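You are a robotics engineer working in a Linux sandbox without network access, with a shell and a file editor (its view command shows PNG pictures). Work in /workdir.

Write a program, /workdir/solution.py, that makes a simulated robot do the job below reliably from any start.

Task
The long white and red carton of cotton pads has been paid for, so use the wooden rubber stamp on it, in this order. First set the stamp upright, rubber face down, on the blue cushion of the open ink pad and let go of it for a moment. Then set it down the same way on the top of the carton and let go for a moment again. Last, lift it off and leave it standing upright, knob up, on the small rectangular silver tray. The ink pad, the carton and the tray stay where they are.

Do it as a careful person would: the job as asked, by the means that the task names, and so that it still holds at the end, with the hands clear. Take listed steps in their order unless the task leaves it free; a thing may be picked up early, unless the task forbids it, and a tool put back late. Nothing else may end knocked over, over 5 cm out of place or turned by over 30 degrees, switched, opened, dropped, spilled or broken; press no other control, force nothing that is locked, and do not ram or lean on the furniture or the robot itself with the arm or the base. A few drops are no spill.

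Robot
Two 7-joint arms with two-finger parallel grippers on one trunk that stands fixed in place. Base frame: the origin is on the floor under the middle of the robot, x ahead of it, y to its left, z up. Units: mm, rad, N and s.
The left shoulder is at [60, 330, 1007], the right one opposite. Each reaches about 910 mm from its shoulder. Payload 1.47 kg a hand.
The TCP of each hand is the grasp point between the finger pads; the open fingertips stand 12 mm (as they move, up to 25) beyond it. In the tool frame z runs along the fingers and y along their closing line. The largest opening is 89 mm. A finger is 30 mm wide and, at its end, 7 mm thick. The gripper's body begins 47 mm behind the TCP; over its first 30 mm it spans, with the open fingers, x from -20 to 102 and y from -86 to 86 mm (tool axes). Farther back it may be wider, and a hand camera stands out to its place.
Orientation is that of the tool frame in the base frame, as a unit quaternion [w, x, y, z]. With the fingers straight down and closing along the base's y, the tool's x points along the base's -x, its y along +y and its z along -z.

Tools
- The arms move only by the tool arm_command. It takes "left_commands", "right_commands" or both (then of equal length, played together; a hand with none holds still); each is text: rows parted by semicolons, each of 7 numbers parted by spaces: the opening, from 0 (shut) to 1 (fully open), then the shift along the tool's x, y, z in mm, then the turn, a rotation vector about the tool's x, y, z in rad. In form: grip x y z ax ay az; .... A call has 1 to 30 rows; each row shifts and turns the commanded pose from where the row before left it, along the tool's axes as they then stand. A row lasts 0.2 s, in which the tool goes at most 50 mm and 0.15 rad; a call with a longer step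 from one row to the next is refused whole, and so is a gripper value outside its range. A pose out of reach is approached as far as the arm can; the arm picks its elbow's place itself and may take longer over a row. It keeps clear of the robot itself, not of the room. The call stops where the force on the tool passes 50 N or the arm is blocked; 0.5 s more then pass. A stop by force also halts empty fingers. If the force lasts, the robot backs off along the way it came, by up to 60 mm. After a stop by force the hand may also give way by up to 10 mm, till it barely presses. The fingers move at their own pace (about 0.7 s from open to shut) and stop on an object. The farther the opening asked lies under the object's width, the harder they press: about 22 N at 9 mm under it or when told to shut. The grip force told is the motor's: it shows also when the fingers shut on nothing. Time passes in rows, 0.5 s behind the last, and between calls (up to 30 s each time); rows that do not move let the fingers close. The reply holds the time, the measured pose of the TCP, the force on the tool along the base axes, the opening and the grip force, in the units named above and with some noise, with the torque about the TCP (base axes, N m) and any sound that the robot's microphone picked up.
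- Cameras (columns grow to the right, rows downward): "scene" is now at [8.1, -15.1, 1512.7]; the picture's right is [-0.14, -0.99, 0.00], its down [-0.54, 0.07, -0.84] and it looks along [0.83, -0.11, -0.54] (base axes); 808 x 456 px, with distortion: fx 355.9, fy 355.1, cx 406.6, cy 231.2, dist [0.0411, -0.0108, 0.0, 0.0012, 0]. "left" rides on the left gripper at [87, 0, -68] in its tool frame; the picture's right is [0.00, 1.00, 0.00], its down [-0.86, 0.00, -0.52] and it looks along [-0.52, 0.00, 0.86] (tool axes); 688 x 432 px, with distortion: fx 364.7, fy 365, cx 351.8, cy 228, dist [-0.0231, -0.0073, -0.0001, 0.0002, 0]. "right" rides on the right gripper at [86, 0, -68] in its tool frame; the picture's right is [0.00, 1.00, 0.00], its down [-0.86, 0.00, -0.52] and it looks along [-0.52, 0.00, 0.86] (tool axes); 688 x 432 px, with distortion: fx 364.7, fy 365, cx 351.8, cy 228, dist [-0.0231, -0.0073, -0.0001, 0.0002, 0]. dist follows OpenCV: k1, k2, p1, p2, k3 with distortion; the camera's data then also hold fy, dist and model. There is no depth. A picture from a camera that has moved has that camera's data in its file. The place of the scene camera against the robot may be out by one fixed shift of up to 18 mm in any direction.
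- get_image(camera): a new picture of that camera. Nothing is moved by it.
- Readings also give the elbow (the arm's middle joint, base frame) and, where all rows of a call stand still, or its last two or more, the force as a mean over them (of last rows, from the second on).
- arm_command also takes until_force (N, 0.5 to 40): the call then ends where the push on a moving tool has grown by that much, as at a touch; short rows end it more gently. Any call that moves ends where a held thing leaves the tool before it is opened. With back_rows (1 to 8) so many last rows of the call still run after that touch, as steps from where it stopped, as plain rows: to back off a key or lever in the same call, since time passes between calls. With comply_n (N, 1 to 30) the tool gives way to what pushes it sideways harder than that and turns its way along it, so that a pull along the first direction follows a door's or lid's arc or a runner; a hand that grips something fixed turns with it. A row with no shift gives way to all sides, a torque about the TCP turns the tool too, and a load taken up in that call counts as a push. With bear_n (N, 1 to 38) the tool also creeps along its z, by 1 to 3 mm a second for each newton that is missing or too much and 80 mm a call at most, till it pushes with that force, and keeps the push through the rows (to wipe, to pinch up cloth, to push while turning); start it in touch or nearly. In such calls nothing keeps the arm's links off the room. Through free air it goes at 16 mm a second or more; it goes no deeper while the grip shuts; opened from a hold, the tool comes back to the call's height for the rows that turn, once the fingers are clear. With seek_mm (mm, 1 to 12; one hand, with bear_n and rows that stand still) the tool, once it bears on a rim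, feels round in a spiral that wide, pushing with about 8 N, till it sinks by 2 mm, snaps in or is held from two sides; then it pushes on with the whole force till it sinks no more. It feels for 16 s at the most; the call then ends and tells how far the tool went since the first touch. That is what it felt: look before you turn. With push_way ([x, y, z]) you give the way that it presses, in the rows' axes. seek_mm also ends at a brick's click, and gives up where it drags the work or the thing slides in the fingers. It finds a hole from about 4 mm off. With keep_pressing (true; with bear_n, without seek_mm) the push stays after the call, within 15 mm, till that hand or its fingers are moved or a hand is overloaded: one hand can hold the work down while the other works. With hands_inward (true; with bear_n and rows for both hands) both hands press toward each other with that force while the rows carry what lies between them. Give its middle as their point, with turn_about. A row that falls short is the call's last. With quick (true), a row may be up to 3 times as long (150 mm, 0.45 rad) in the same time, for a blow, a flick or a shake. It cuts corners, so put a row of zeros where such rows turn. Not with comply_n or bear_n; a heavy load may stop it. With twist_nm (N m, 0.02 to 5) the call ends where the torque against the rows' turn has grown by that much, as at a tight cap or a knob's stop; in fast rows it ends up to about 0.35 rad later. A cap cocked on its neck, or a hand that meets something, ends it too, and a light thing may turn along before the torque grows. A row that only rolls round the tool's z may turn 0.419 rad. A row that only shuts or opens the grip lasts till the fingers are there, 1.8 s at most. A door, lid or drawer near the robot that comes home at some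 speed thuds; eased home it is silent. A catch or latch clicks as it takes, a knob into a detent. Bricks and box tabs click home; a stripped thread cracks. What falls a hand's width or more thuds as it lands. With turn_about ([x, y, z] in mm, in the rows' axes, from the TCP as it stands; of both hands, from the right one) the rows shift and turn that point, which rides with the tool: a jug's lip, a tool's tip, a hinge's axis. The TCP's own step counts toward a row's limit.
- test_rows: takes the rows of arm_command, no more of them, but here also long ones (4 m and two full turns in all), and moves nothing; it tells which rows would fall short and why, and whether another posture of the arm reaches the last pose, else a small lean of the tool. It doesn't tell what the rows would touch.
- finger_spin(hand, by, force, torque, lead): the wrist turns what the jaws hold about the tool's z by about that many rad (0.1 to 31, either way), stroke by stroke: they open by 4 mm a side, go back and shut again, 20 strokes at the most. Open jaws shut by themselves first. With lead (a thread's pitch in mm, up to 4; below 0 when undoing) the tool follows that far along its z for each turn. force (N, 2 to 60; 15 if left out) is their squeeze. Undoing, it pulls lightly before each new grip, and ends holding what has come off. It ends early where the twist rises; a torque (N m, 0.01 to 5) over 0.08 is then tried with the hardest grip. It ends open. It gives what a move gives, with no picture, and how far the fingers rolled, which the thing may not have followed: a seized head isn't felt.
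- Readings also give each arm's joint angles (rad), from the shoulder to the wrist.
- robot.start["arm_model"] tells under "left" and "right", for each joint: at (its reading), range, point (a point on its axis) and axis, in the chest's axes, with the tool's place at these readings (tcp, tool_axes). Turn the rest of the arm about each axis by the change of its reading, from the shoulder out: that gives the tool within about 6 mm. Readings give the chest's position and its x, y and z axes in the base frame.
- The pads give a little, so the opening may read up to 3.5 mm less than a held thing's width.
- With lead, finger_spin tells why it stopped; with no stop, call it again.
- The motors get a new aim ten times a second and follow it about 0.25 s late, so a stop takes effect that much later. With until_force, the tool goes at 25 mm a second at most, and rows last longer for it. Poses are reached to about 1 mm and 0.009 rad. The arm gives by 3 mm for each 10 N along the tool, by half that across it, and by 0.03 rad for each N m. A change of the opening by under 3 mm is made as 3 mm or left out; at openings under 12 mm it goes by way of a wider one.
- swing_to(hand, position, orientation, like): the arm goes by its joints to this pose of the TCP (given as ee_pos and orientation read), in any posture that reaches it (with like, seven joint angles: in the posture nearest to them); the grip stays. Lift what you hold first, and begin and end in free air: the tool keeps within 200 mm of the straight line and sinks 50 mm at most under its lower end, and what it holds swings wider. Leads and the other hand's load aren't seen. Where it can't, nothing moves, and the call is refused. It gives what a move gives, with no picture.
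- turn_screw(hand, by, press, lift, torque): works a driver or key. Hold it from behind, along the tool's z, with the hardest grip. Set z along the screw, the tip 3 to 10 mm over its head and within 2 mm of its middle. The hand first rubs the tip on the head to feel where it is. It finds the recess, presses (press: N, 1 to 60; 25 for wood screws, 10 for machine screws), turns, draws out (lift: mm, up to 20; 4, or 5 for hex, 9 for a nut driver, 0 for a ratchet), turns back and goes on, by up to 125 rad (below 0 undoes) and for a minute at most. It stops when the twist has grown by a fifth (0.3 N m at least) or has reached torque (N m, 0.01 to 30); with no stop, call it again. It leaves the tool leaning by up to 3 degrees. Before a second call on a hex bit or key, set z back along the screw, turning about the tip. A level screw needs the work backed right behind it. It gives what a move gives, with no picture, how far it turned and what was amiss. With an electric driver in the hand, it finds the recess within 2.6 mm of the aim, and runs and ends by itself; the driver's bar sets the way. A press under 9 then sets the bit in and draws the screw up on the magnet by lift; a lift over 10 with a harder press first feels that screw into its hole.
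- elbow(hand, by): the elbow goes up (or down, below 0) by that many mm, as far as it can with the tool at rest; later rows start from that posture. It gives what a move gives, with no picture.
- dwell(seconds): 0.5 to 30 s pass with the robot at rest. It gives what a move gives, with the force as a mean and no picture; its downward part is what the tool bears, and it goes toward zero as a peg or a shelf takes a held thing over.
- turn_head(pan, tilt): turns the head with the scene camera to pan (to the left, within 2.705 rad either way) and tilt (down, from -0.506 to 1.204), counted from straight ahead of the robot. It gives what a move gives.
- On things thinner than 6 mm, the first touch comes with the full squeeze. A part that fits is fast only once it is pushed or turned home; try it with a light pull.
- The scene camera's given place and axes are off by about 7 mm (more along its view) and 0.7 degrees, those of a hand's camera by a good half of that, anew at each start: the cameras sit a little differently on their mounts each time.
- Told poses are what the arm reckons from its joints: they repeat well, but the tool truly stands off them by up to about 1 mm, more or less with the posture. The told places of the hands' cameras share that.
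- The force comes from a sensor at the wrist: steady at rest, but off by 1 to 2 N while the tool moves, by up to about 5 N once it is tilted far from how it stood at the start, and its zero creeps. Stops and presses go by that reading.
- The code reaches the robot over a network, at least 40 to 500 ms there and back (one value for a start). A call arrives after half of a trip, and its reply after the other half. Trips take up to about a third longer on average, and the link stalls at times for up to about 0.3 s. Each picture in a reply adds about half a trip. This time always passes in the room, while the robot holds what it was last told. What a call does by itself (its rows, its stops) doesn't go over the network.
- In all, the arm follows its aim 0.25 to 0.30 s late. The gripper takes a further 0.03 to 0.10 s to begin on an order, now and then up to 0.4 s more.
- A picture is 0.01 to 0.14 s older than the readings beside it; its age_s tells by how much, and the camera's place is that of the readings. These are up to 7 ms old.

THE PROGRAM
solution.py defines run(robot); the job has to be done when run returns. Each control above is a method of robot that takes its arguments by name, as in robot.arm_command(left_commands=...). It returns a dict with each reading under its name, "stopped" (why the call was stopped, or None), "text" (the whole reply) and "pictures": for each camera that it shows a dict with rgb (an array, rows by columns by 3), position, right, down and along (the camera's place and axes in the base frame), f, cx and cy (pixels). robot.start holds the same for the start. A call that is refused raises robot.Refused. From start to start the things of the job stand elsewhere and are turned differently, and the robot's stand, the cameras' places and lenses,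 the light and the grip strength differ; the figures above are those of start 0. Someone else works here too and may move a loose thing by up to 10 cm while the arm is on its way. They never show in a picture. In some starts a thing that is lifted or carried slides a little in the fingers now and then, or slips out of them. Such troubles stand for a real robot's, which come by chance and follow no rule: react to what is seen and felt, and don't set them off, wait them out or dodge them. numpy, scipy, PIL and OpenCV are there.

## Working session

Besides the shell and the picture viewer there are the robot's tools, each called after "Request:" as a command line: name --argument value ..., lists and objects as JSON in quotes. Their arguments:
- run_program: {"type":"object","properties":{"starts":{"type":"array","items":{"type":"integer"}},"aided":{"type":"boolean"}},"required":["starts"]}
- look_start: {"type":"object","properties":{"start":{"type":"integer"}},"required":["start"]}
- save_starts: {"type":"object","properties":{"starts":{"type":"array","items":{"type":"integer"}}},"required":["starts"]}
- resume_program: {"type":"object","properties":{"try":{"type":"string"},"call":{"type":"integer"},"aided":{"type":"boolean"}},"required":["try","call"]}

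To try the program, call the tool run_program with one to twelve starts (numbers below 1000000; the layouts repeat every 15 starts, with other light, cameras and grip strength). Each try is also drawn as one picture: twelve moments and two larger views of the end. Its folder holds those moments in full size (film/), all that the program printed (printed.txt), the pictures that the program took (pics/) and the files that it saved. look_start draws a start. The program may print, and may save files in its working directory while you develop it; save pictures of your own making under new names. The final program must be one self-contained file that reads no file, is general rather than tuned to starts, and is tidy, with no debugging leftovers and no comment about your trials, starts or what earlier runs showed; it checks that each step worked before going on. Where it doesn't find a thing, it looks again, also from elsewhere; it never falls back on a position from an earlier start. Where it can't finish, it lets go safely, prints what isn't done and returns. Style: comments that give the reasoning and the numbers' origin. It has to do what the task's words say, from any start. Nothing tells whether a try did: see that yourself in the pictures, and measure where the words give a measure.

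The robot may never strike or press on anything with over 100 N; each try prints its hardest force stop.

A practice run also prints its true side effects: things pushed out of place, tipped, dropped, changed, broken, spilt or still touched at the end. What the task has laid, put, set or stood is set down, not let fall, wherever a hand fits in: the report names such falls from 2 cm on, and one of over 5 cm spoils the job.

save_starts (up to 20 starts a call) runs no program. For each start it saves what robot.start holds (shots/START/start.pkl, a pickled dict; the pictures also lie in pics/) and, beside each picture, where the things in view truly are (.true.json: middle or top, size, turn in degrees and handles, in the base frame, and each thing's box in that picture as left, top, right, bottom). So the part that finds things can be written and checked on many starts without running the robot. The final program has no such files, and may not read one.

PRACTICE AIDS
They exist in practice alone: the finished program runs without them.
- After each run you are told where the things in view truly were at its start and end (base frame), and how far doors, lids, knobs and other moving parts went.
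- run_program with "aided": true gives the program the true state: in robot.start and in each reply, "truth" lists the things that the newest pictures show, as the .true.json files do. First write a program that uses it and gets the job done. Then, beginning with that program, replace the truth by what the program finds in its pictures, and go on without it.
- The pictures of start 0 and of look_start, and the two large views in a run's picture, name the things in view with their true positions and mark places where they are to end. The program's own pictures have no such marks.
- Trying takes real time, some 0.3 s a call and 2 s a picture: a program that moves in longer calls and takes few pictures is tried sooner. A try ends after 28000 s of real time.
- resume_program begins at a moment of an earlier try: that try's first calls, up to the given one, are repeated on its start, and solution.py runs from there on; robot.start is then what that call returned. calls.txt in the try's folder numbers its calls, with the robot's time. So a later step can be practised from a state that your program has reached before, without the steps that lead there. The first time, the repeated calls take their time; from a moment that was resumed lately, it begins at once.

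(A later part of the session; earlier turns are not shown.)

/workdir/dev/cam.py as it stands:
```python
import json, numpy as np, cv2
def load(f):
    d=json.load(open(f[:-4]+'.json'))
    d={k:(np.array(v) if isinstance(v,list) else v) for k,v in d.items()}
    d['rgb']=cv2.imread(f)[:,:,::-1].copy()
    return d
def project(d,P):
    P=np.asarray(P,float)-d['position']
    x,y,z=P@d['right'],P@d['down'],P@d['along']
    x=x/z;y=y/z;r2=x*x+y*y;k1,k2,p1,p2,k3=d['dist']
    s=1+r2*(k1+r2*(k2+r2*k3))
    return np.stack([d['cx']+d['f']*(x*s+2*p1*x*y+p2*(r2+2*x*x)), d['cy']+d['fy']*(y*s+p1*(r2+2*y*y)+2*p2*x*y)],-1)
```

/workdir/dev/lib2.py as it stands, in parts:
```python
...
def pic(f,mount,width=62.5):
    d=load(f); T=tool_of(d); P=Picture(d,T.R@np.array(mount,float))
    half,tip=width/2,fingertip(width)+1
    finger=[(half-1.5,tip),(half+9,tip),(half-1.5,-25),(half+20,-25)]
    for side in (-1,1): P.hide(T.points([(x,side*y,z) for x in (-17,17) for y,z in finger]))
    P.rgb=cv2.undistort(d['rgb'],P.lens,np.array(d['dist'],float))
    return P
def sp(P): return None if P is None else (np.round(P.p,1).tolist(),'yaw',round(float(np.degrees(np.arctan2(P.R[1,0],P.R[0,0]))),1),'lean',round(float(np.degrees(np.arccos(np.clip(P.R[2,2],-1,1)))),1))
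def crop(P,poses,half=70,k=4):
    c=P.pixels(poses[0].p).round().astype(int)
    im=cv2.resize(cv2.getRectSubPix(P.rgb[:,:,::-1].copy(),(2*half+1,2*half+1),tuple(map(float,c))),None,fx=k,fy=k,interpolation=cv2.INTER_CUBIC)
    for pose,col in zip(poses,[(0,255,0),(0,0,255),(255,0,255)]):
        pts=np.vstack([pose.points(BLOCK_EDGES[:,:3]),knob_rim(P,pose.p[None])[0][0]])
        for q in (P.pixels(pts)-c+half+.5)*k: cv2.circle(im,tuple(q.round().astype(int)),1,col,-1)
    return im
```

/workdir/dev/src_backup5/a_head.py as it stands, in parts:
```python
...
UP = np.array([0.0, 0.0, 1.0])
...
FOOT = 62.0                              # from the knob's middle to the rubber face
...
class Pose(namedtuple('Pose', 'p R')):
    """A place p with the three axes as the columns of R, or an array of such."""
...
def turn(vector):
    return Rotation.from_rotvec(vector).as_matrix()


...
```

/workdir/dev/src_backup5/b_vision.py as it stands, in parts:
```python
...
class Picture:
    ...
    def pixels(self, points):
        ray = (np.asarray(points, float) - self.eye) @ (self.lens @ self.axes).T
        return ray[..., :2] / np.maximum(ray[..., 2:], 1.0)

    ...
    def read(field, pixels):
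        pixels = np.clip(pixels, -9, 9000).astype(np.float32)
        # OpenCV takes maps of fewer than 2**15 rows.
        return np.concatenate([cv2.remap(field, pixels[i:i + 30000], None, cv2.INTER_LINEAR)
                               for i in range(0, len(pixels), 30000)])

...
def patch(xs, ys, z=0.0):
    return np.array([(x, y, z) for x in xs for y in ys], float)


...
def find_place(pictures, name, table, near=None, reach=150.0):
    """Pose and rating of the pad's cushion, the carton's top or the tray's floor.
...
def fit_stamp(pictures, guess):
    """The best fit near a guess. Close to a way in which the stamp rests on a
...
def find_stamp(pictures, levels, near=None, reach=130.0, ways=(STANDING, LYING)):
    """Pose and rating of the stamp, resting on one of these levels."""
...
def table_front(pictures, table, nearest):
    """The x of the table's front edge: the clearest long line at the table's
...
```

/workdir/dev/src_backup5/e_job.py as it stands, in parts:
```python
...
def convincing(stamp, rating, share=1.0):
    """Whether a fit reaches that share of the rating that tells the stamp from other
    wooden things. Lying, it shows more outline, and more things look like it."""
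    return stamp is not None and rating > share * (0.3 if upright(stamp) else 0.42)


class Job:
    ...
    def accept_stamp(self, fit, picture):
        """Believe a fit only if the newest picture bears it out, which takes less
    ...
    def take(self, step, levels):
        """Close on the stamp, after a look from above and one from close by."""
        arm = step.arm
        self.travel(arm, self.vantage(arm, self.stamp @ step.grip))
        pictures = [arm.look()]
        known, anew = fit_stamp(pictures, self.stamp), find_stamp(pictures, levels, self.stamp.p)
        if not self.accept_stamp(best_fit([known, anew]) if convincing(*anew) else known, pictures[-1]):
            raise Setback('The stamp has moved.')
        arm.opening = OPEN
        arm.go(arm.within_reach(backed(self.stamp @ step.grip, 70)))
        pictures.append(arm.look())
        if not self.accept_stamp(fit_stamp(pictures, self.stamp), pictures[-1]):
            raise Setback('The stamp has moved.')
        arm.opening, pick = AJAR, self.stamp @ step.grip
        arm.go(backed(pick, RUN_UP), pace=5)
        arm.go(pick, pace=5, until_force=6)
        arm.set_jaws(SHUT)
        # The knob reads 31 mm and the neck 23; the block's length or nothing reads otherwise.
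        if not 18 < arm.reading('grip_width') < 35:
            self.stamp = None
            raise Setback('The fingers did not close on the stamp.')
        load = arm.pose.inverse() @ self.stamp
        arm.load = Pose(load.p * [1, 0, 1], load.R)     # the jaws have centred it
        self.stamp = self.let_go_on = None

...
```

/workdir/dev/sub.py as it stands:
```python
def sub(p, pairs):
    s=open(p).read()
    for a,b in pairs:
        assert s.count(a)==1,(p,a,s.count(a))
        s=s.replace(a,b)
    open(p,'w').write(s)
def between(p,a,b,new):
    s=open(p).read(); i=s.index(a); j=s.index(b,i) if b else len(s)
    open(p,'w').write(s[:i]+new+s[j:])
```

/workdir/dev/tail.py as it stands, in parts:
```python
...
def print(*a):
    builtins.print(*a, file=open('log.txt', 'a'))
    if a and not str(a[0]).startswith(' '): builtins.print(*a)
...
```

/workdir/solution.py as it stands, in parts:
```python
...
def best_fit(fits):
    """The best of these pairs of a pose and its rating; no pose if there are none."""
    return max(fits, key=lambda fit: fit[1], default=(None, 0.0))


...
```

```bash
cd /workdir; cat dev/lib2.py; cat dev/takes.py; ls runs/023_start220/pics | head -60 | tr '\n' ' '
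```

```text
import sys, json, glob, numpy as np, cv2
sys.path.insert(0,'/workdir/dev')
from cam import load
exec(''.join(open(f).read() for f in sorted(glob.glob('/workdir/src/[a-y]_*.py'))))
CAM=np.array([[0,1,0],[-0.857,0,-0.515],[-0.515,0,0.857]])
def tool_of(d):
    A=np.array([d['right'],d['down'],d['along']])
    R=Rotation.from_matrix(A.T@CAM).as_matrix()
    return Pose(d['position']-R@np.array([86.5,0,-68]),R)
def pic(f,mount,width=62.5):
    d=load(f); T=tool_of(d); P=Picture(d,T.R@np.array(mount,float))
    half,tip=width/2,fingertip(width)+1
    finger=[(half-1.5,tip),(half+9,tip),(half-1.5,-25),(half+20,-25)]
    for side in (-1,1): P.hide(T.points([(x,side*y,z) for x in (-17,17) for y,z in finger]))
    P.rgb=cv2.undistort(d['rgb'],P.lens,np.array(d['dist'],float))
    return P
def sp(P): return None if P is None else (np.round(P.p,1).tolist(),'yaw',round(float(np.degrees(np.arctan2(P.R[1,0],P.R[0,0]))),1),'lean',round(float(np.degrees(np.arccos(np.clip(P.R[2,2],-1,1)))),1))
def crop(P,poses,half=70,k=4):
    c=P.pixels(poses[0].p).round().astype(int)
    im=cv2.resize(cv2.getRectSubPix(P.rgb[:,:,::-1].copy(),(2*half+1,2*half+1),tuple(map(float,c))),None,fx=k,fy=k,interpolation=cv2.INTER_CUBIC)
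    for pose,col in zip(poses,[(0,255,0),(0,0,255),(255,0,255)]):
        pts=np.vstack([pose.points(BLOCK_EDGES[:,:3]),knob_rim(P,pose.p[None])[0][0]])
        for q in (P.pixels(pts)-c+half+.5)*k: cv2.circle(im,tuple(q.round().astype(int)),1,col,-1)
    return im
import sys,glob,re
for d in sorted(glob.glob(sys.argv[1])):
    try: L=open(d+'/log.txt').read().split('\n')
    except: continue
    cur=None
    for l in L:
        if 'TAKE' in l:
            if cur and float(cur.split('cost ')[1].split()[0])>float(sys.argv[2]): print(d[5:],cur)
            cur=l.split('goal')[0].strip()+' |'
        elif cur:
            if 'can_follow' in l: cur+=' cf'+l.split()[-1][0]
            elif l and not l.startswith(' '): cur+=' '+l[:45].replace('The stamp ','')
    if cur and float(cur.split('cost ')[1].split()[0])>float(sys.argv[2]): print(d[5:],cur)
000_left.json 000_left.png 000_right.json 000_right.png 000_scene.json 000_scene.png 002_left.json 002_left.png 005_right.json 005_right.png 007_left.json 007_left.png 009_right.json 009_right.png 012_left.json 012_left.png 014_right.json 014_right.png 018_right.json 018_right.png 021_right.json 021_right.png 030_right.json 030_right.png 039_right.json 039_right.png 041_right.json 041_right.png 044_right.json 044_right.png 046_right.json 046_right.png 056_right.json 056_right.png 065_right.json 065_right.png 067_right.json 067_right.png 070_right.json 070_right.png 074_left.json 074_left.png 076_left.json 076_left.png 080_right.json 080_right.png 082_right.json 082_right.png 086_right.json 086_right.png 088_right.json 088_right.png 091_right.json 091_right.png 093_right.json 093_right.png 103_right.json 103_right.png 111_right.json 111_right.png 
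```

```bash
cd /workdir; cat > dev/t220.py <<'E'
exec(open('/workdir/dev/lib2.py').read())
run='runs/023_start220'
meta=json.load(open(run+'/meta.json'))
files=sorted(f for f in glob.glob(run+'/pics/*.png') if not f.split('/')[-1].startswith('000'))
i=19-3
m=meta[i]; f=files[i]; print(f,m['tag'],m['truth'][0])
P=pic(f,m['mount'],m['width'])
guess=Pose(np.array([762.4,-605.1,920.9]),turn(np.radians(87.4)*UP))
out=[]
for k in range(4):
    known=fit_stamp([P],guess); anew=find_stamp([P],[800.4,862.4],guess.p)
    print(sp(known[0]),round(known[1],2),'|',sp(anew[0]),round(anew[1],2))
    out.append(crop(P,[known[0],anew[0]],50,4))
cv2.imwrite('/tmp/a.png',np.hstack(out[:3]))
E
python3 dev/t220.py
```

```text
runs/023_start220/pics/070_right.png take {'name': 'rubber stamp', 'centre': [763.0, -605.0, 901.0], 'size': [62.0, 32.0, 78.0], 'yaw': 87.0, 'tilt': 0, 'foot_top_z': [862.0, 940.0]}
([764.0, -605.2, 920.7], 'yaw', 86.4, 'lean', 0.0) 0.54 | ([764.0, -605.1, 920.9], 'yaw', 86.4, 'lean', 0.0) 0.54
([764.0, -605.1, 920.9], 'yaw', 86.4, 'lean', 0.0) 0.54 | ([764.0, -605.2, 920.7], 'yaw', 86.4, 'lean', 0.0) 0.54
([764.0, -605.1, 920.9], 'yaw', 86.6, 'lean', 0.0) 0.54 | ([764.1, -605.4, 920.1], 'yaw', 89.6, 'lean', 123.8) 0.54
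([764.0, -605.1, 920.9], 'yaw', 86.4, 'lean', 0.0) 0.54 | ([764.1, -605.4, 920.0], 'yaw', 89.5, 'lean', 123.8) 0.54
```

View /tmp/a.png

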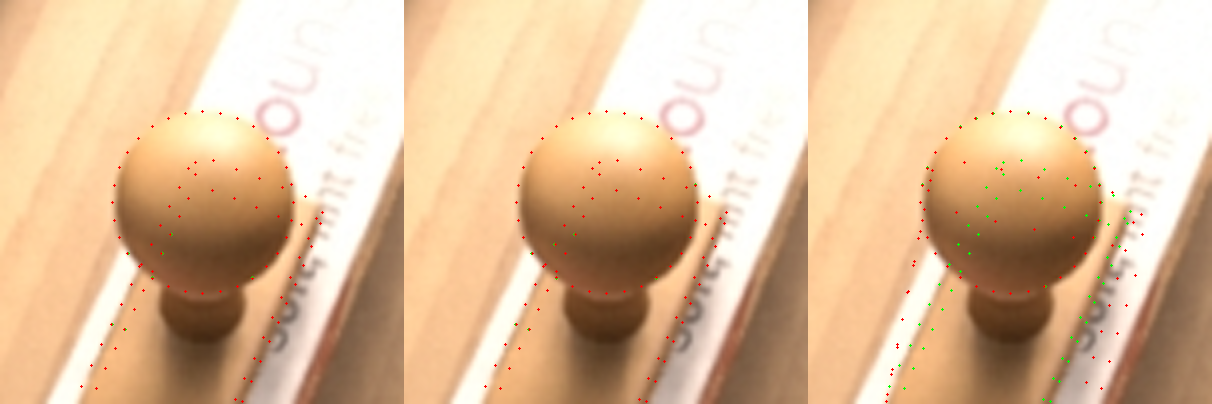

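```bash
cd /workdir; nproc; cat > dev/ratio.py <<'E'
exec(open('/workdir/dev/lib2.py').read())
import re
from multiprocessing import Pool
jobs=[]
for run in sorted(glob.glob('runs/018*')+glob.glob('runs/023*')):
    try: meta=json.load(open(run+'/meta.json'))
    except Exception: continue
    files=sorted(f for f in glob.glob(run+'/pics/*.png') if not f.split('/')[-1].startswith('000'))
    L=open(run+'/log.txt').read().split('\n'); prior=None
    for k,l in enumerate(L):
        m=re.match(r'\s+pic (\d+) take',l)
        if m and 'find_stamp' in L[k+1] and prior and prior[2]==0:
            i=int(m.group(1))-3
            if i<len(files): jobs.append((run,files[i],meta[i],prior))
        m=re.search(r"(find_stamp|accept) .*?\(\[(.*?)\], 'yaw', (.*?), 'lean', (.*?)\)",l)
        if m: prior=([float(x) for x in m.group(2).split(',')],float(m.group(3)),float(m.group(4)))
def one(j):
    run,f,m,prior=j
    t=[t for t in m['truth'] if t['name']=='rubber stamp']
    P=pic(f,m['mount'],m['width'])
    g=Pose(np.array(prior[0]),turn(np.radians(prior[1])*UP))
    known=fit_stamp([P],g); anew=find_stamp([P],[g.p[2]-FOOT],g.p)
    d=np.linalg.norm(np.array(t[0]['centre'][:2])-g.p[:2]) if t else -1
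    dy=(t[0]['yaw']-prior[1]+90)%180-90 if t else 0
    return (run[5:],f[-13:],round(d),round(dy),round(known[1],2),round(anew[1],2),round(anew[1]/max(known[1],1e-3),2),sp(known[0])[4],anew[0] and sp(anew[0])[4])
with Pool(4) as p: out=p.map(one,jobs)
print(len(out))
for o in sorted(out,key=lambda o:-o[6])[:25]: print(o)
E
time python3 dev/ratio.py
```

```text
2
81
('018_start200', '018_right.png', 0, 0, 0.39, 0.39, 1.0, 0.0, 0.0)
('018_start200', '044_right.png', 0, 1, 0.51, 0.51, 1.0, 0.0, 0.0)
('018_start200', '070_right.png', 0, 1, 0.37, 0.37, 1.0, 0.0, 0.0)
('018_start201', '018_right.png', 2, 0, 0.45, 0.45, 1.0, 0.0, 0.0)
('018_start201', '044_right.png', 1, -1, 0.52, 0.52, 1.0, 0.0, 0.0)
('018_start201', '071_right.png', 1, 1, 0.53, 0.53, 1.0, 0.0, 0.0)
('018_start202', '/018_left.png', 1, -1, 0.48, 0.48, 1.0, 0.0, 0.0)
('018_start202', '/044_left.png', 0, 2, 0.49, 0.49, 1.0, 0.0, 0.0)
('018_start202', '/070_left.png', 1, 1, 0.47, 0.47, 1.0, 0.0, 0.0)
('018_start203', '018_right.png', 1, 0, 0.48, 0.48, 1.0, 0.0, 0.0)
('018_start203', '044_right.png', 1, 1, 0.49, 0.49, 1.0, 0.0, 0.0)
('018_start203', '070_right.png', 1, 1, 0.5, 0.5, 1.0, 0.0, 0.0)
('018_start204', '018_right.png', 2, -1, 0.41, 0.41, 1.0, 0.0, 0.0)
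('018_start204', '044_right.png', 1, -1, 0.5, 0.5, 1.0, 0.0, 0.0)
('018_start204', '070_right.png', 1, -1, 0.67, 0.67, 1.0, 0.0, 0.0)
('018_start205', '018_right.png', 5, 0, 0.4, 0.4, 1.0, 0.0, 0.0)
('018_start205', '044_right.png', 1, -2, 0.55, 0.54, 1.0, 0.0, 0.0)
('018_start205', '070_right.png', 0, 0, 0.53, 0.53, 1.0, 0.0, 0.0)
('018_start206', '018_right.png', 2, 1, 0.46, 0.46, 1.0, 0.0, 0.0)
('018_start206', '044_right.png', 2, 1, 0.5, 0.5, 1.0, 0.0, 0.0)
('018_start206', '069_right.png', 2, 0, 0.51, 0.51, 1.0, 0.0, 0.0)
('018_start207', '018_right.png', 4, 0, 0.42, 0.42, 1.0, 0.0, 0.0)
('018_start207', '044_right.png', 2, 2, 0.48, 0.48, 1.0, 0.0, 0.0)
('018_start207', '070_right.png', 2, 0, 0.47, 0.47, 1.0, 0.0, 0.0)
('018_start208', '018_right.png', 3, 0, 0.44, 0.44, 1.0, 0.0, 0.0)
real	1m25.015s
user	2m38.779s
sys	0m2.071s
```

```bash
cd /workdir; python3 - <<'E'
exec(open('dev/sub.py').read())
sub('src/e_job.py',[("""        if not self.accept_stamp(best_fit([known, anew]) if convincing(*anew) else known, pictures[-1]):
""","""        # With edges of the carton a wrong pose can rate as well as the right one, so it takes a fifth more.
        if not self.accept_stamp(anew if convincing(*anew) and anew[1] > 1.2 * known[1] else known, pictures[-1]):
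""")])
E
dev/build.sh; grep -n "development\|open(\|truth" solution.py; awk 'length>120' solution.py | wc -l; python3 -m pyflakes solution.py 2>/dev/null; rm -rf dev/src_backup6; cp -r src dev/src_backup6
```

```text
1378 solution.py
0
```

Request:
run_program --starts '[300,301,302,303,304,305,306,307,308,309,310,311]' --aided false

```text
start 300: the program ran to its end; ended at 258 s after 118 calls; force stops 0; side effects: none; picture: runs/024_start300/film.png
truly, at the start (base frame, mm): rubber stamp middle [758.0, -297.0, 839.0], turned 78.0 degrees; ink pad top [694.0, -6.0, 814.0], turned -16.0 degrees; cotton pad carton middle [645.0, -417.0, 831.0], turned -68.0 degrees; silver tray top [772.0, 187.0, 804.0], turned 13.0 degrees; ink pad middle [704.0, 29.0, 808.0], turned -16.0 degrees
truly, at the end (base frame, mm): rubber stamp middle [766.0, 189.0, 843.0], turned 156.0 degrees; ink pad top [694.0, -6.0, 814.0], turned -16.0 degrees; cotton pad carton middle [643.0, -416.0, 831.0], turned -67.0 degrees; silver tray top [772.0, 187.0, 804.0], turned 13.0 degrees
truly, parts that move: coil winder crank turns from 0 (shut) to 360 (open) degrees: 0 at the start, 0 to 0 on the way, 0 at the end; copper wire reel turns from 0 (shut) to 360 (open) degrees: 0 at the start, 0 to 0 on the way, 0 at the end; punch case lid turns from 0 (shut) to 105 (open) degrees: -0 at the start, -0 to -0 on the way, -0 at the end
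The stamp stands on the ink pad.
The stamp has slipped out of the right hand.
The stamp stands on the carton.
The stamp has slipped out of the right hand.
The stamp stands on the tray.

start 301: the program ran to its end; ended at 172 s after 74 calls; force stops 0; side effects: none; picture: runs/024_start301/film.png
truly, at the start (base frame, mm): rubber stamp middle [663.0, -254.0, 839.0], turned 21.0 degrees; ink pad top [628.0, -23.0, 814.0], turned -166.0 degrees; cotton pad carton middle [773.0, -473.0, 831.0], turned -85.0 degrees; silver tray top [719.0, 146.0, 804.0], turned -90.0 degrees; ink pad middle [637.0, -58.0, 808.0], turned -166.0 degrees; silver display tray middle [719.0, 146.0, 804.0], turned -90.0 degrees
truly, at the end (base frame, mm): rubber stamp middle [718.0, 145.0, 843.0], turned -75.0 degrees; ink pad top [628.0, -23.0, 814.0], turned -165.0 degrees; cotton pad carton middle [773.0, -473.0, 831.0], turned -85.0 degrees; silver tray top [719.0, 146.0, 804.0], turned -90.0 degrees
truly, parts that move: punch guide turns from 0 (shut) to 100 (open) degrees: -0 at the start, -0 to -0 on the way, -0 at the end; coil winder crank turns from 0 (shut) to 360 (open) degrees: 0 at the start, 0 to 0 on the way, 0 at the end; copper wire reel turns from 0 (shut) to 360 (open) degrees: 0 at the start, 0 to 0 on the way, 0 at the end; punch case lid turns from 0 (shut) to 105 (open) degrees: -0 at the start, -0 to -0 on the way, -0 at the end
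The stamp stands on the ink pad.
The stamp stands on the carton.
The stamp stands on the tray.

start 302: the program ran to its end; ended at 177 s after 76 calls; force stops 0; side effects: none; picture: runs/024_start302/film.png
truly, at the start (base frame, mm): rubber stamp middle [541.0, 25.0, 839.0], turned 146.0 degrees; ink pad top [554.0, 209.0, 814.0], turned -103.0 degrees; cotton pad carton middle [717.0, -112.0, 831.0], turned -90.0 degrees; silver tray top [682.0, 524.0, 804.0], turned -82.0 degrees; ink pad middle [589.0, 201.0, 808.0], turned -103.0 degrees; silver display tray middle [682.0, 524.0, 804.0], turned -82.0 degrees
truly, at the end (base frame, mm): rubber stamp middle [678.0, 525.0, 843.0], turned 113.0 degrees; ink pad top [555.0, 208.0, 814.0], turned -103.0 degrees; cotton pad carton middle [717.0, -112.0, 831.0], turned -90.0 degrees; silver tray top [682.0, 524.0, 804.0], turned -82.0 degrees; ink pad middle [590.0, 200.0, 808.0], turned -103.0 degrees; silver display tray middle [682.0, 524.0, 804.0], turned -82.0 degrees
truly, parts that move: coil winder crank turns from 0 (shut) to 360 (open) degrees: 0 at the start, 0 to 0 on the way, 0 at the end; punch case lid turns from 0 (shut) to 105 (open) degrees: -0 at the start, -0 to -0 on the way, -0 at the end; ultrasonic cleaner lid turns from 0 (shut) to 98 (open) degrees: -0 at the start, -0 to -0 on the way, -0 at the end
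The stamp stands on the ink pad.
The stamp stands on the carton.
The stamp stands on the tray.

start 303: the program ran to its end; ended at 200 s after 74 calls; force stops 0; side effects: none; picture: runs/024_start303/film.png
truly, at the start (base frame, mm): rubber stamp middle [556.0, -438.0, 839.0], turned 171.0 degrees; ink pad top [557.0, -204.0, 814.0], turned -105.0 degrees; cotton pad carton middle [647.0, -456.0, 831.0], turned -80.0 degrees; silver tray top [679.0, 232.0, 804.0], turned 87.0 degrees; ink pad middle [592.0, -213.0, 808.0], turned -105.0 degrees
truly, at the end (base frame, mm): rubber stamp middle [683.0, 232.0, 843.0], turned -80.0 degrees; ink pad top [558.0, -202.0, 814.0], turned -105.0 degrees; cotton pad carton middle [647.0, -456.0, 831.0], turned -80.0 degrees; silver tray top [679.0, 232.0, 804.0], turned 87.0 degrees; ink pad middle [593.0, -212.0, 808.0], turned -105.0 degrees; spray bottle trigger middle [815.0, 612.0, 1025.0], turned to -0.0 degrees (shut 0.0, open 20.0)
truly, parts that move: spray bottle trigger turns from 0 (shut) to 20 (open) degrees: -0 at the start, -0 to -0 on the way, -0 at the end; coil winder crank turns from 0 (shut) to 360 (open) degrees: 0 at the start, 0 to 0 on the way, 0 at the end; copper wire reel turns from 0 (shut) to 360 (open) degrees: 0 at the start, 0 to 0 on the way, 0 at the end; ultrasonic cleaner lid turns from 0 (shut) to 98 (open) degrees: -0 at the start, -0 to -0 on the way, -0 at the end
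The stamp stands on the ink pad.
The stamp stands on the carton.
The stamp stands on the tray.

start 304: the program ran to its end; ended at 184 s after 82 calls; force stops 0; side effects: none; picture: runs/024_start304/film.png
truly, at the start (base frame, mm): rubber stamp middle [662.0, -235.0, 839.0], turned -167.0 degrees; ink pad top [702.0, 91.0, 814.0], turned 79.0 degrees; cotton pad carton middle [674.0, -477.0, 831.0], turned -113.0 degrees; silver tray top [714.0, 245.0, 804.0], turned 19.0 degrees
truly, at the end (base frame, mm): rubber stamp middle [716.0, 245.0, 843.0], turned -11.0 degrees; ink pad top [702.0, 92.0, 814.0], turned 80.0 degrees; cotton pad carton middle [674.0, -477.0, 831.0], turned -113.0 degrees; silver tray top [714.0, 245.0, 804.0], turned 19.0 degrees
truly, parts that move: spray bottle trigger turns from 0 (shut) to 20 (open) degrees: -0 at the start, -0 to -0 on the way, -0 at the end; coil winder crank turns from 0 (shut) to 360 (open) degrees: 0 at the start, 0 to 0 on the way, 0 at the end; copper wire reel turns from 0 (shut) to 360 (open) degrees: 0 at the start, 0 to 0 on the way, 0 at the end
The stamp stands on the ink pad.
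The stamp stands on the carton.
The stamp stands on the tray.

start 305: the program ran to its end; ended at 165 s after 75 calls; force stops 0; side effects: none; picture: runs/024_start305/film.png
truly, at the start (base frame, mm): rubber stamp middle [659.0, -349.0, 839.0], turned -100.0 degrees; ink pad top [632.0, -47.0, 814.0], turned -165.0 degrees; cotton pad carton middle [665.0, -606.0, 831.0], turned 53.0 degrees; silver tray top [655.0, 117.0, 804.0], turned -86.0 degrees; ink pad middle [642.0, -82.0, 808.0], turned -165.0 degrees; silver display tray middle [655.0, 117.0, 804.0], turned -86.0 degrees
truly, at the end (base frame, mm): rubber stamp middle [660.0, 111.0, 843.0], turned -86.0 degrees; ink pad top [633.0, -46.0, 814.0], turned -165.0 degrees; cotton pad carton middle [665.0, -606.0, 831.0], turned 53.0 degrees; silver tray top [655.0, 117.0, 804.0], turned -86.0 degrees
truly, parts that move: coil winder crank turns from 0 (shut) to 360 (open) degrees: 0 at the start, 0 to 0 on the way, 0 at the end; copper wire reel turns from 0 (shut) to 360 (open) degrees: 0 at the start, 0 to 0 on the way, 0 at the end; punch guide turns from 0 (shut) to 100 (open) degrees: -0 at the start, -0 to -0 on the way, -0 at the end
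The stamp stands on the ink pad.
The stamp stands on the carton.
The stamp stands on the tray.

start 306: the program ran to its end; ended at 255 s after 120 calls; force stops 0; side effects: none; picture: runs/024_start306/film.png
truly, at the start (base frame, mm): rubber stamp middle [618.0, -351.0, 839.0], turned 43.0 degrees; ink pad top [577.0, -17.0, 814.0], turned -65.0 degrees; cotton pad carton middle [615.0, -565.0, 831.0], turned 70.0 degrees; silver tray top [618.0, 283.0, 804.0], turned -99.0 degrees; ink pad middle [610.0, -2.0, 808.0], turned -65.0 degrees
truly, at the end (base frame, mm): rubber stamp middle [622.0, 286.0, 843.0], turned -96.0 degrees; ink pad top [529.0, 9.0, 814.0], turned -85.0 degrees; cotton pad carton middle [615.0, -565.0, 831.0], turned 70.0 degrees; silver tray top [618.0, 283.0, 804.0], turned -99.0 degrees; silver display tray middle [618.0, 283.0, 804.0], turned -99.0 degrees
truly, parts that move: spray bottle trigger turns from 0 (shut) to 20 (open) degrees: -0 at the start, -0 to -0 on the way, -0 at the end; coil winder crank turns from 0 (shut) to 360 (open) degrees: 0 at the start, 0 to 0 on the way, 0 at the end; copper wire reel turns from 0 (shut) to 360 (open) degrees: 0 at the start, 0 to 0 on the way, 0 at the end; punch case lid turns from 0 (shut) to 105 (open) degrees: -0 at the start, -0 to -0 on the way, -0 at the end
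The stamp has slipped out of the right hand.
The stamp stands on the ink pad.
The stamp stands on the carton.
The stamp has slipped out of the right hand.
The stamp stands on the tray.

start 307: the program ran to its end; ended at 300 s after 137 calls; force stops 0; side effects: none; picture: runs/024_start307/film.png
truly, at the start (base frame, mm): rubber stamp middle [596.0, 13.0, 839.0], turned -38.0 degrees; ink pad top [664.0, 284.0, 814.0], turned -72.0 degrees; cotton pad carton middle [626.0, -149.0, 831.0], turned -39.0 degrees; silver tray top [669.0, 450.0, 804.0], turned 171.0 degrees
truly, at the end (base frame, mm): rubber stamp middle [671.0, 452.0, 843.0], turned 171.0 degrees; ink pad top [664.0, 284.0, 814.0], turned -71.0 degrees; cotton pad carton middle [626.0, -149.0, 831.0], turned -39.0 degrees; silver tray top [669.0, 450.0, 804.0], turned 171.0 degrees; silver display tray middle [669.0, 450.0, 804.0], turned 171.0 degrees; ink pad middle [698.0, 296.0, 808.0], turned -71.0 degrees
truly, parts that move: punch case lid turns from 0 (shut) to 105 (open) degrees: -0 at the start, -0 to -0 on the way, -0 at the end; ultrasonic cleaner lid turns from 0 (shut) to 98 (open) degrees: -0 at the start, -0 to -0 on the way, -0 at the end
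The stamp stands on the ink pad.
The stamp has slipped out of the left hand.
The stamp has slipped out of the left hand.
The fingers did not close on the stamp.
The stamp stands on the carton.
The stamp stands on the tray.

start 308: the program ran to its end; ended at 175 s after 75 calls; force stops 0; side effects: none; picture: runs/024_start308/film.png
truly, at the start (base frame, mm): rubber stamp middle [601.0, -294.0, 839.0], turned -169.0 degrees; ink pad top [630.0, -79.0, 814.0], turned 156.0 degrees; cotton pad carton middle [645.0, -587.0, 831.0], turned -87.0 degrees; silver tray top [667.0, 152.0, 804.0], turned -90.0 degrees; ink pad middle [615.0, -112.0, 808.0], turned 156.0 degrees; silver display tray middle [667.0, 152.0, 804.0], turned -90.0 degrees
truly, at the end (base frame, mm): rubber stamp middle [666.0, 154.0, 843.0], turned 105.0 degrees; ink pad top [630.0, -79.0, 814.0], turned 156.0 degrees; cotton pad carton middle [645.0, -587.0, 831.0], turned -87.0 degrees; silver tray top [667.0, 152.0, 804.0], turned -90.0 degrees
truly, parts that move: copper wire reel turns from 0 (shut) to 360 (open) degrees: 0 at the start, 0 to 0 on the way, 0 at the end; punch case lid turns from 0 (shut) to 105 (open) degrees: -0 at the start, -0 to -0 on the way, -0 at the end
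The stamp stands on the ink pad.
The stamp stands on the carton.
The stamp stands on the tray.

start 309: the program ran to its end; ended at 199 s after 89 calls; force stops 0; side effects: none; picture: runs/024_start309/film.png
truly, at the start (base frame, mm): rubber stamp middle [697.0, -170.0, 839.0], turned -108.0 degrees; ink pad top [518.0, -113.0, 814.0], turned -81.0 degrees; cotton pad carton middle [682.0, -460.0, 831.0], turned -108.0 degrees; silver tray top [628.0, 391.0, 804.0], turned 76.0 degrees; ink pad middle [554.0, -107.0, 808.0], turned -81.0 degrees
truly, at the end (base frame, mm): rubber stamp middle [633.0, 386.0, 843.0], turned 63.0 degrees; ink pad top [518.0, -111.0, 814.0], turned -81.0 degrees; cotton pad carton middle [682.0, -460.0, 831.0], turned -108.0 degrees; silver tray top [628.0, 391.0, 804.0], turned 76.0 degrees; silver display tray middle [628.0, 391.0, 804.0], turned 76.0 degrees; spray bottle trigger middle [815.0, 611.0, 1025.0], turned to -0.0 degrees (shut 0.0, open 20.0)
truly, parts that move: spray bottle trigger turns from 0 (shut) to 20 (open) degrees: -0 at the start, -0 to -0 on the way, -0 at the end; punch case lid turns from 0 (shut) to 105 (open) degrees: -0 at the start, -0 to -0 on the way, -0 at the end; coil winder crank turns from 0 (shut) to 360 (open) degrees: 0 at the start, 0 to 0 on the way, 0 at the end; copper wire reel turns from 0 (shut) to 360 (open) degrees: 0 at the start, 0 to 0 on the way, 0 at the end
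The stamp stands on the ink pad.
The stamp stands on the carton.
The stamp stands on the tray.

start 310: the program ran to its end; ended at 173 s after 75 calls; force stops 0; side effects: none; picture: runs/024_start310/film.png
truly, at the start (base frame, mm): rubber stamp middle [564.0, -261.0, 839.0], turned 57.0 degrees; ink pad top [616.0, -103.0, 814.0], turned -105.0 degrees; cotton pad carton middle [763.0, -605.0, 831.0], turned -93.0 degrees; silver tray top [645.0, 325.0, 804.0], turned 67.0 degrees
truly, at the end (base frame, mm): rubber stamp middle [644.0, 319.0, 843.0], turned 97.0 degrees; ink pad top [616.0, -104.0, 814.0], turned -105.0 degrees; cotton pad carton middle [763.0, -605.0, 831.0], turned -93.0 degrees; silver tray top [645.0, 325.0, 804.0], turned 67.0 degrees; silver display tray middle [645.0, 325.0, 804.0], turned 67.0 degrees
truly, parts that move: spray bottle trigger turns from 0 (shut) to 20 (open) degrees: -0 at the start, -0 to -0 on the way, -0 at the end; coil winder crank turns from 0 (shut) to 360 (open) degrees: 0 at the start, 0 to 0 on the way, 0 at the end; copper wire reel turns from 0 (shut) to 360 (open) degrees: 0 at the start, 0 to 0 on the way, 0 at the end; punch guide turns from 0 (shut) to 100 (open) degrees: -0 at the start, -0 to -0 on the way, -0 at the end; punch case lid turns from 0 (shut) to 105 (open) degrees: -0 at the start, -0 to -0 on the way, -0 at the end
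The stamp stands on the ink pad.
The stamp stands on the carton.
The stamp stands on the tray.

start 311: the program ran to its end; ended at 155 s after 74 calls; force stops 0; side effects: none; picture: runs/024_start311/film.png
truly, at the start (base frame, mm): rubber stamp middle [614.0, -212.0, 839.0], turned -74.0 degrees; ink pad top [696.0, -61.0, 814.0], turned 92.0 degrees; cotton pad carton middle [768.0, -315.0, 831.0], turned -74.0 degrees; silver tray top [650.0, 189.0, 804.0], turned 164.0 degrees; silver display tray middle [650.0, 189.0, 804.0], turned 164.0 degrees; ink pad middle [660.0, -62.0, 808.0], turned 92.0 degrees
truly, at the end (base frame, mm): rubber stamp middle [651.0, 187.0, 843.0], turned -16.0 degrees; ink pad top [696.0, -61.0, 814.0], turned 92.0 degrees; cotton pad carton middle [768.0, -315.0, 831.0], turned -74.0 degrees; silver tray top [650.0, 189.0, 804.0], turned 164.0 degrees
The stamp stands on the ink pad.
The stamp stands on the carton.
The stamp stands on the tray.
```

View /workdir/runs/024_start306/film.png

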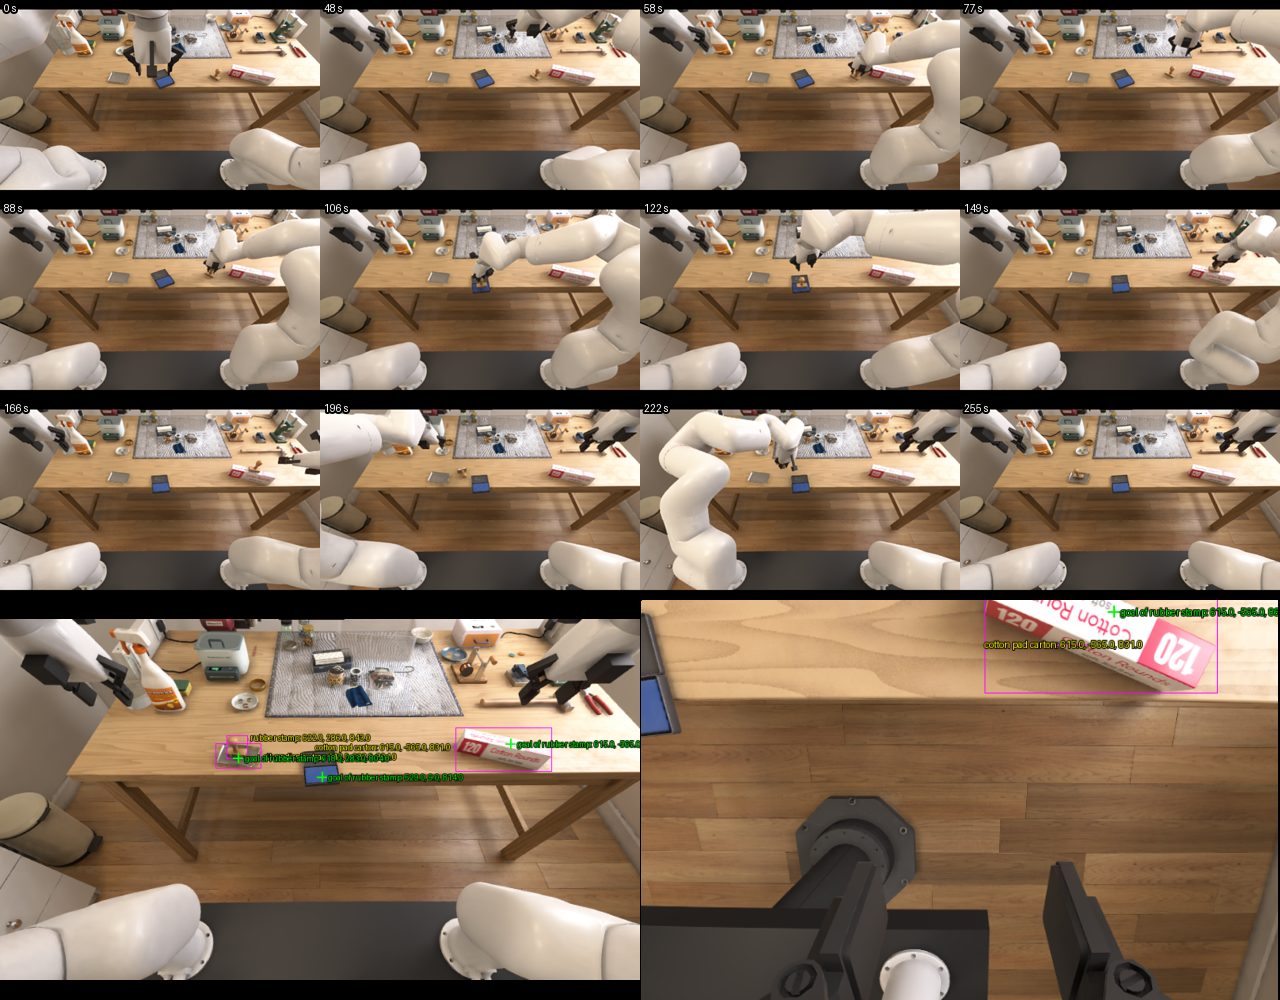

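```bash
cd /workdir; ls runs/024_start306/pics/*.png | xargs -n1 basename | tr '\n' ' '; echo; cut -c1-110 runs/024_start306/calls.txt | head -70; cat dev/mont.py
```

```text
000_left.png 000_right.png 000_scene.png 002_left.png 005_right.png 007_left.png 009_right.png 012_left.png 014_right.png 018_right.png 021_right.png 033_right.png 036_right.png 039_right.png 041_right.png 051_right.png 055_right.png 068_right.png 070_right.png 073_right.png 075_right.png 085_right.png 093_right.png 096_right.png 099_right.png 101_right.png 115_left.png 118_left.png 120_left.png 122_left.png 125_left.png 127_left.png 143_left.png 145_left.png 
1 3.1 s swing_to
2 3.3 s get_image
3 7.2 s swing_to
4 7.3 s get_image
5 8.9 s swing_to
6 9.1 s get_image
7 10.7 s swing_to
8 10.9 s get_image
9 13.2 s swing_to
10 13.4 s get_image
11 14.8 s swing_to
12 15.0 s get_image
13 47.7 s swing_to
14 49.0 s swing_to
15 49.2 s get_image
16 53.0 s arm_command
17 53.1 s get_image
18 55.3 s arm_command
19 58.2 s arm_command
20 59.5 s arm_command
21 60.9 s arm_command
22 61.0 s test_rows
23 62.8 s arm_command
24 64.3 s arm_command
25 66.0 s arm_command
26 67.7 s swing_to
27 67.8 s get_image
28 69.6 s swing_to
29 69.8 s get_image
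30 77.0 s swing_to
31 77.2 s get_image
32 80.6 s arm_command
33 80.8 s get_image
34 83.0 s arm_command
35 86.9 s arm_command
36 88.1 s arm_command
37 89.4 s arm_command
38 89.6 s test_rows
39 94.3 s arm_command
40 94.5 s get_image
41 96.1 s arm_command
42 96.2 s test_rows
43 98.6 s arm_command
44 98.8 s get_image
45 100.2 s arm_command
46 100.4 s test_rows
47 103.4 s arm_command
48 104.7 s arm_command
49 106.0 s arm_command
50 108.3 s arm_command
51 110.1 s arm_command
52 112.3 s dwell
53 113.8 s arm_command
54 114.0 s get_image
55 115.9 s arm_command
56 116.1 s get_image
57 121.5 s swing_to
58 121.7 s get_image
59 125.4 s arm_command
60 125.6 s get_image
61 127.8 s arm_command
62 130.7 s arm_command
63 132.1 s arm_command
64 133.6 s arm_command
65 133.8 s test_rows
66 140.5 s arm_command
67 142.7 s arm_command
68 142.8 s get_image
69 144.0 s arm_command
70 149.4 s arm_command
import cv2, glob, numpy as np, sys, os
# usage: mont.py out cols scale files...
out,cols,sc=sys.argv[1],int(sys.argv[2]),float(sys.argv[3])
ims=[]
for f in sys.argv[4:]:
    im=cv2.resize(cv2.imread(f),(int(688*sc),int(432*sc)),interpolation=cv2.INTER_AREA)
    cv2.putText(im,'/'.join(f.split('/')[-3::2])[:-4],(3,12),0,.42,(0,255,0),1); ims.append(im)
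while len(ims)%cols: ims.append(np.zeros_like(ims[0]))
cv2.imwrite(out,np.vstack([np.hstack(ims[i:i+cols]) for i in range(0,len(ims),cols)]))
```

```bash
cd /workdir/runs/024_start306/pics; python3 /workdir/dev/mont.py /tmp/a.png 3 0.62 $PWD/036_right.png $PWD/051_right.png $PWD/055_right.png $PWD/068_right.png $PWD/070_right.png $PWD/096_right.png; python3 -c "
import json
for n in ('051','055'): print(n, json.load(open(n+'_right.json'))['position'])"
```

```text
051 [625.3, 30.0, 997.0]
055 [700.7, -71.6, 1127.0]
```

View /tmp/a.png

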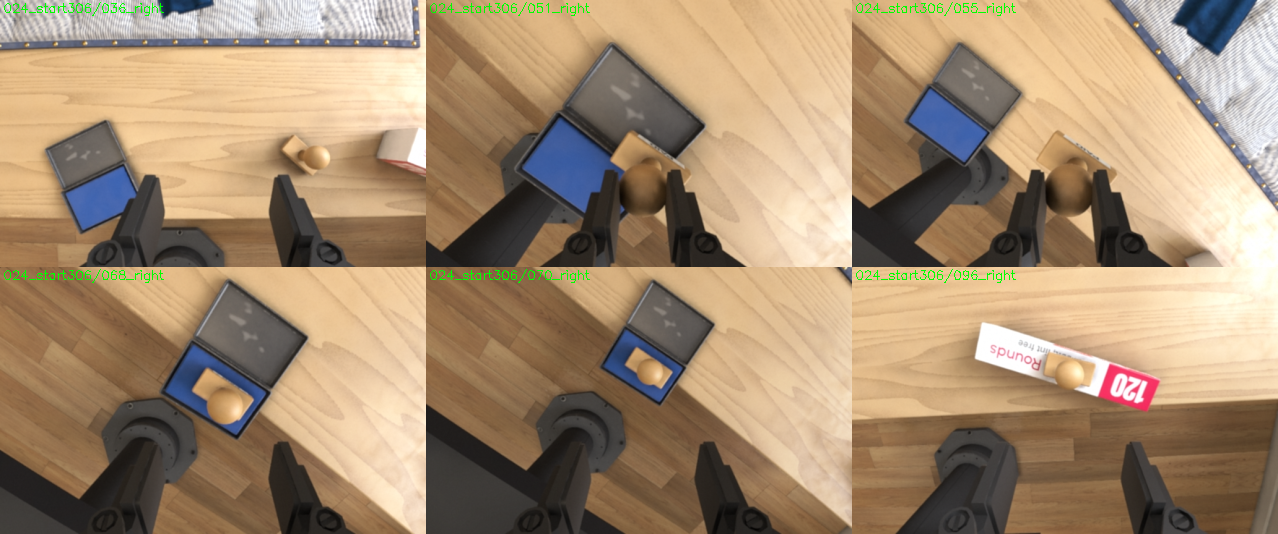

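```bash
cd /workdir; for d in runs/018* runs/023*; do s=${d##*start}; echo -n "$s L$((s%15)) "; grep -m1 table_front $d/log.txt | cut -c1-60 | tr '\n' ' '; grep "find_place ('pad'" $d/log.txt | cut -c24-70 | tr '\n' ' '; echo; done | sort -k2,2V
```

```text
210 L0      table_front (590.5571786318384, np.float64(800.72361422  6, ([693.4, -5.7, 814.6], 'yaw', 163.9, 'lean' 
211 L1      table_front (540.9315662303463, np.float64(800.59430419  6, ([626.9, -26.6, 814.6], 'yaw', 14.6, 'lean' 
212 L2      table_front (495.68358837442565, np.float64(802.9144658  6, ([556.2, 209.5, 817.9], 'yaw', 76.9, 'lean' 
213 L3      table_front (490.2447919695436, np.float64(800.38941007  6, ([556.7, -205.8, 814.8], 'yaw', 75.4, 'lean 
214 L4      table_front (590.6069179567976, np.float64(798.71939242  6, ([702.2, 92.9, 811.8], 'yaw', 79.5, 'lean', 
200 L5      table_front (540.7852885878111, np.float64(801.43758124  6, ([632.8, -44.9, 815.0], 'yaw', 15.0, 'lean' 
215 L5      table_front (541.7028430651111, np.float64(801.73013903  6, ([632.7, -44.1, 815.9], 'yaw', 15.3, 'lean' 
201 L6      table_front (541.9014603014035, np.float64(800.79681124  6, ([575.9, -19.1, 813.6], 'yaw', 114.5, 'lean 
216 L6      table_front (536.7666924647444, np.float64(802.48947497  6, ([574.8, -19.8, 821.8], 'yaw', 115.0, 'lean 
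202 L7      table_front (541.2855257635913, np.float64(799.82836614  6, ([663.7, 285.7, 813.2], 'yaw', 108.1, 'lean 
217 L7      table_front (540.5184880131725, np.float64(801.56474807  6, ([665.0, 282.5, 813.9], 'yaw', 108.1, 'lean 
203 L8      table_front (492.8958551143903, np.float64(801.03563646  6, ([631.8, -76.9, 814.1], 'yaw', 156.2, 'lean 
218 L8      table_front (493.11680099556395, np.float64(800.5098517  6, ([631.8, -74.6, 814.6], 'yaw', 156.0, 'lean 
204 L9      table_front (492.4743296297295, np.float64(800.69872515  6, ([519.5, -113.1, 813.7], 'yaw', 98.7, 'lean 
219 L9      table_front (488.311695737322, np.float64(800.891361249  6, ([515.3, -111.4, 816.9], 'yaw', 99.0, 'lean 
205 L10      table_front (543.212896431393, np.float64(801.828192513  6, ([618.4, -97.8, 817.1], 'yaw', 75.3, 'lean' 
220 L10      table_front (541.7594028245344, np.float64(800.35123273  6, ([616.8, -100.9, 816.4], 'yaw', 75.1, 'lean 
206 L11      table_front (591.493313206068, np.float64(801.435834258  6, ([697.6, -60.2, 814.6], 'yaw', 92.0, 'lean' 
221 L11      table_front (591.7088786716386, np.float64(798.20973871  6, ([698.0, -59.8, 810.0], 'yaw', 92.0, 'lean' 
207 L12      table_front (492.7731155926774, np.float64(799.28028497  6, ([555.8, -70.7, 813.0], 'yaw', 7.4, 'lean', 
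222 L12      table_front (488.49553920511573, np.float64(799.7296509  6, ([550.5, -75.1, 813.9], 'yaw', 6.9, 'lean', 
208 L13      table_front (539.3948325490376, np.float64(802.54099922  6, ([614.9, -8.6, 817.2], 'yaw', 155.1, 'lean' 
223 L13      table_front (540.7898832525524, np.float64(801.31656950  6, ([616.0, -9.0, 814.5], 'yaw', 155.3, 'lean' 
209 L14      table_front (492.2245213598045, np.float64(801.48307020  6, ([539.2, -132.2, 816.3], 'yaw', 7.8, 'lean' 
```

```bash
cd /workdir; cat > dev/t306.py <<'E'
exec(open('/workdir/dev/lib2.py').read())
run='runs/024_start306/pics/'
for n in ('055','070'):
    P=pic(run+n+'_right.png',(0,0,0))
    im=P.rgb[:,:,::-1].copy()
    face,r=find_place([P],'pad',800.0); print(sp(face),r, table_front([P],800.0,600))
    f=table_front([P],800.0,600)
    for q in P.pixels(patch([f],np.arange(-200,200,8),800)): cv2.circle(im,tuple(q.round().astype(int)),1,(0,255,0),-1)
    cv2.circle(im,tuple(P.pixels(face.p*[1,1,0]+[0,0,800]).round().astype(int)),3,(0,0,255),-1)
    cv2.imwrite(f'/tmp/{n}.png',im)
cv2.imwrite('/tmp/a.png',np.hstack([cv2.imread(f'/tmp/{n}.png') for n in ('055','070')]))
E
python3 dev/t306.py
```

```text
([529.3, 1.8, 814.0], 'yaw', 95.2, 'lean', 0.0) 1.1183794733922194 541.0
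([526.5, 6.1, 814.0], 'yaw', 95.2, 'lean', 0.0) 0.8767929859890766 535.0
```

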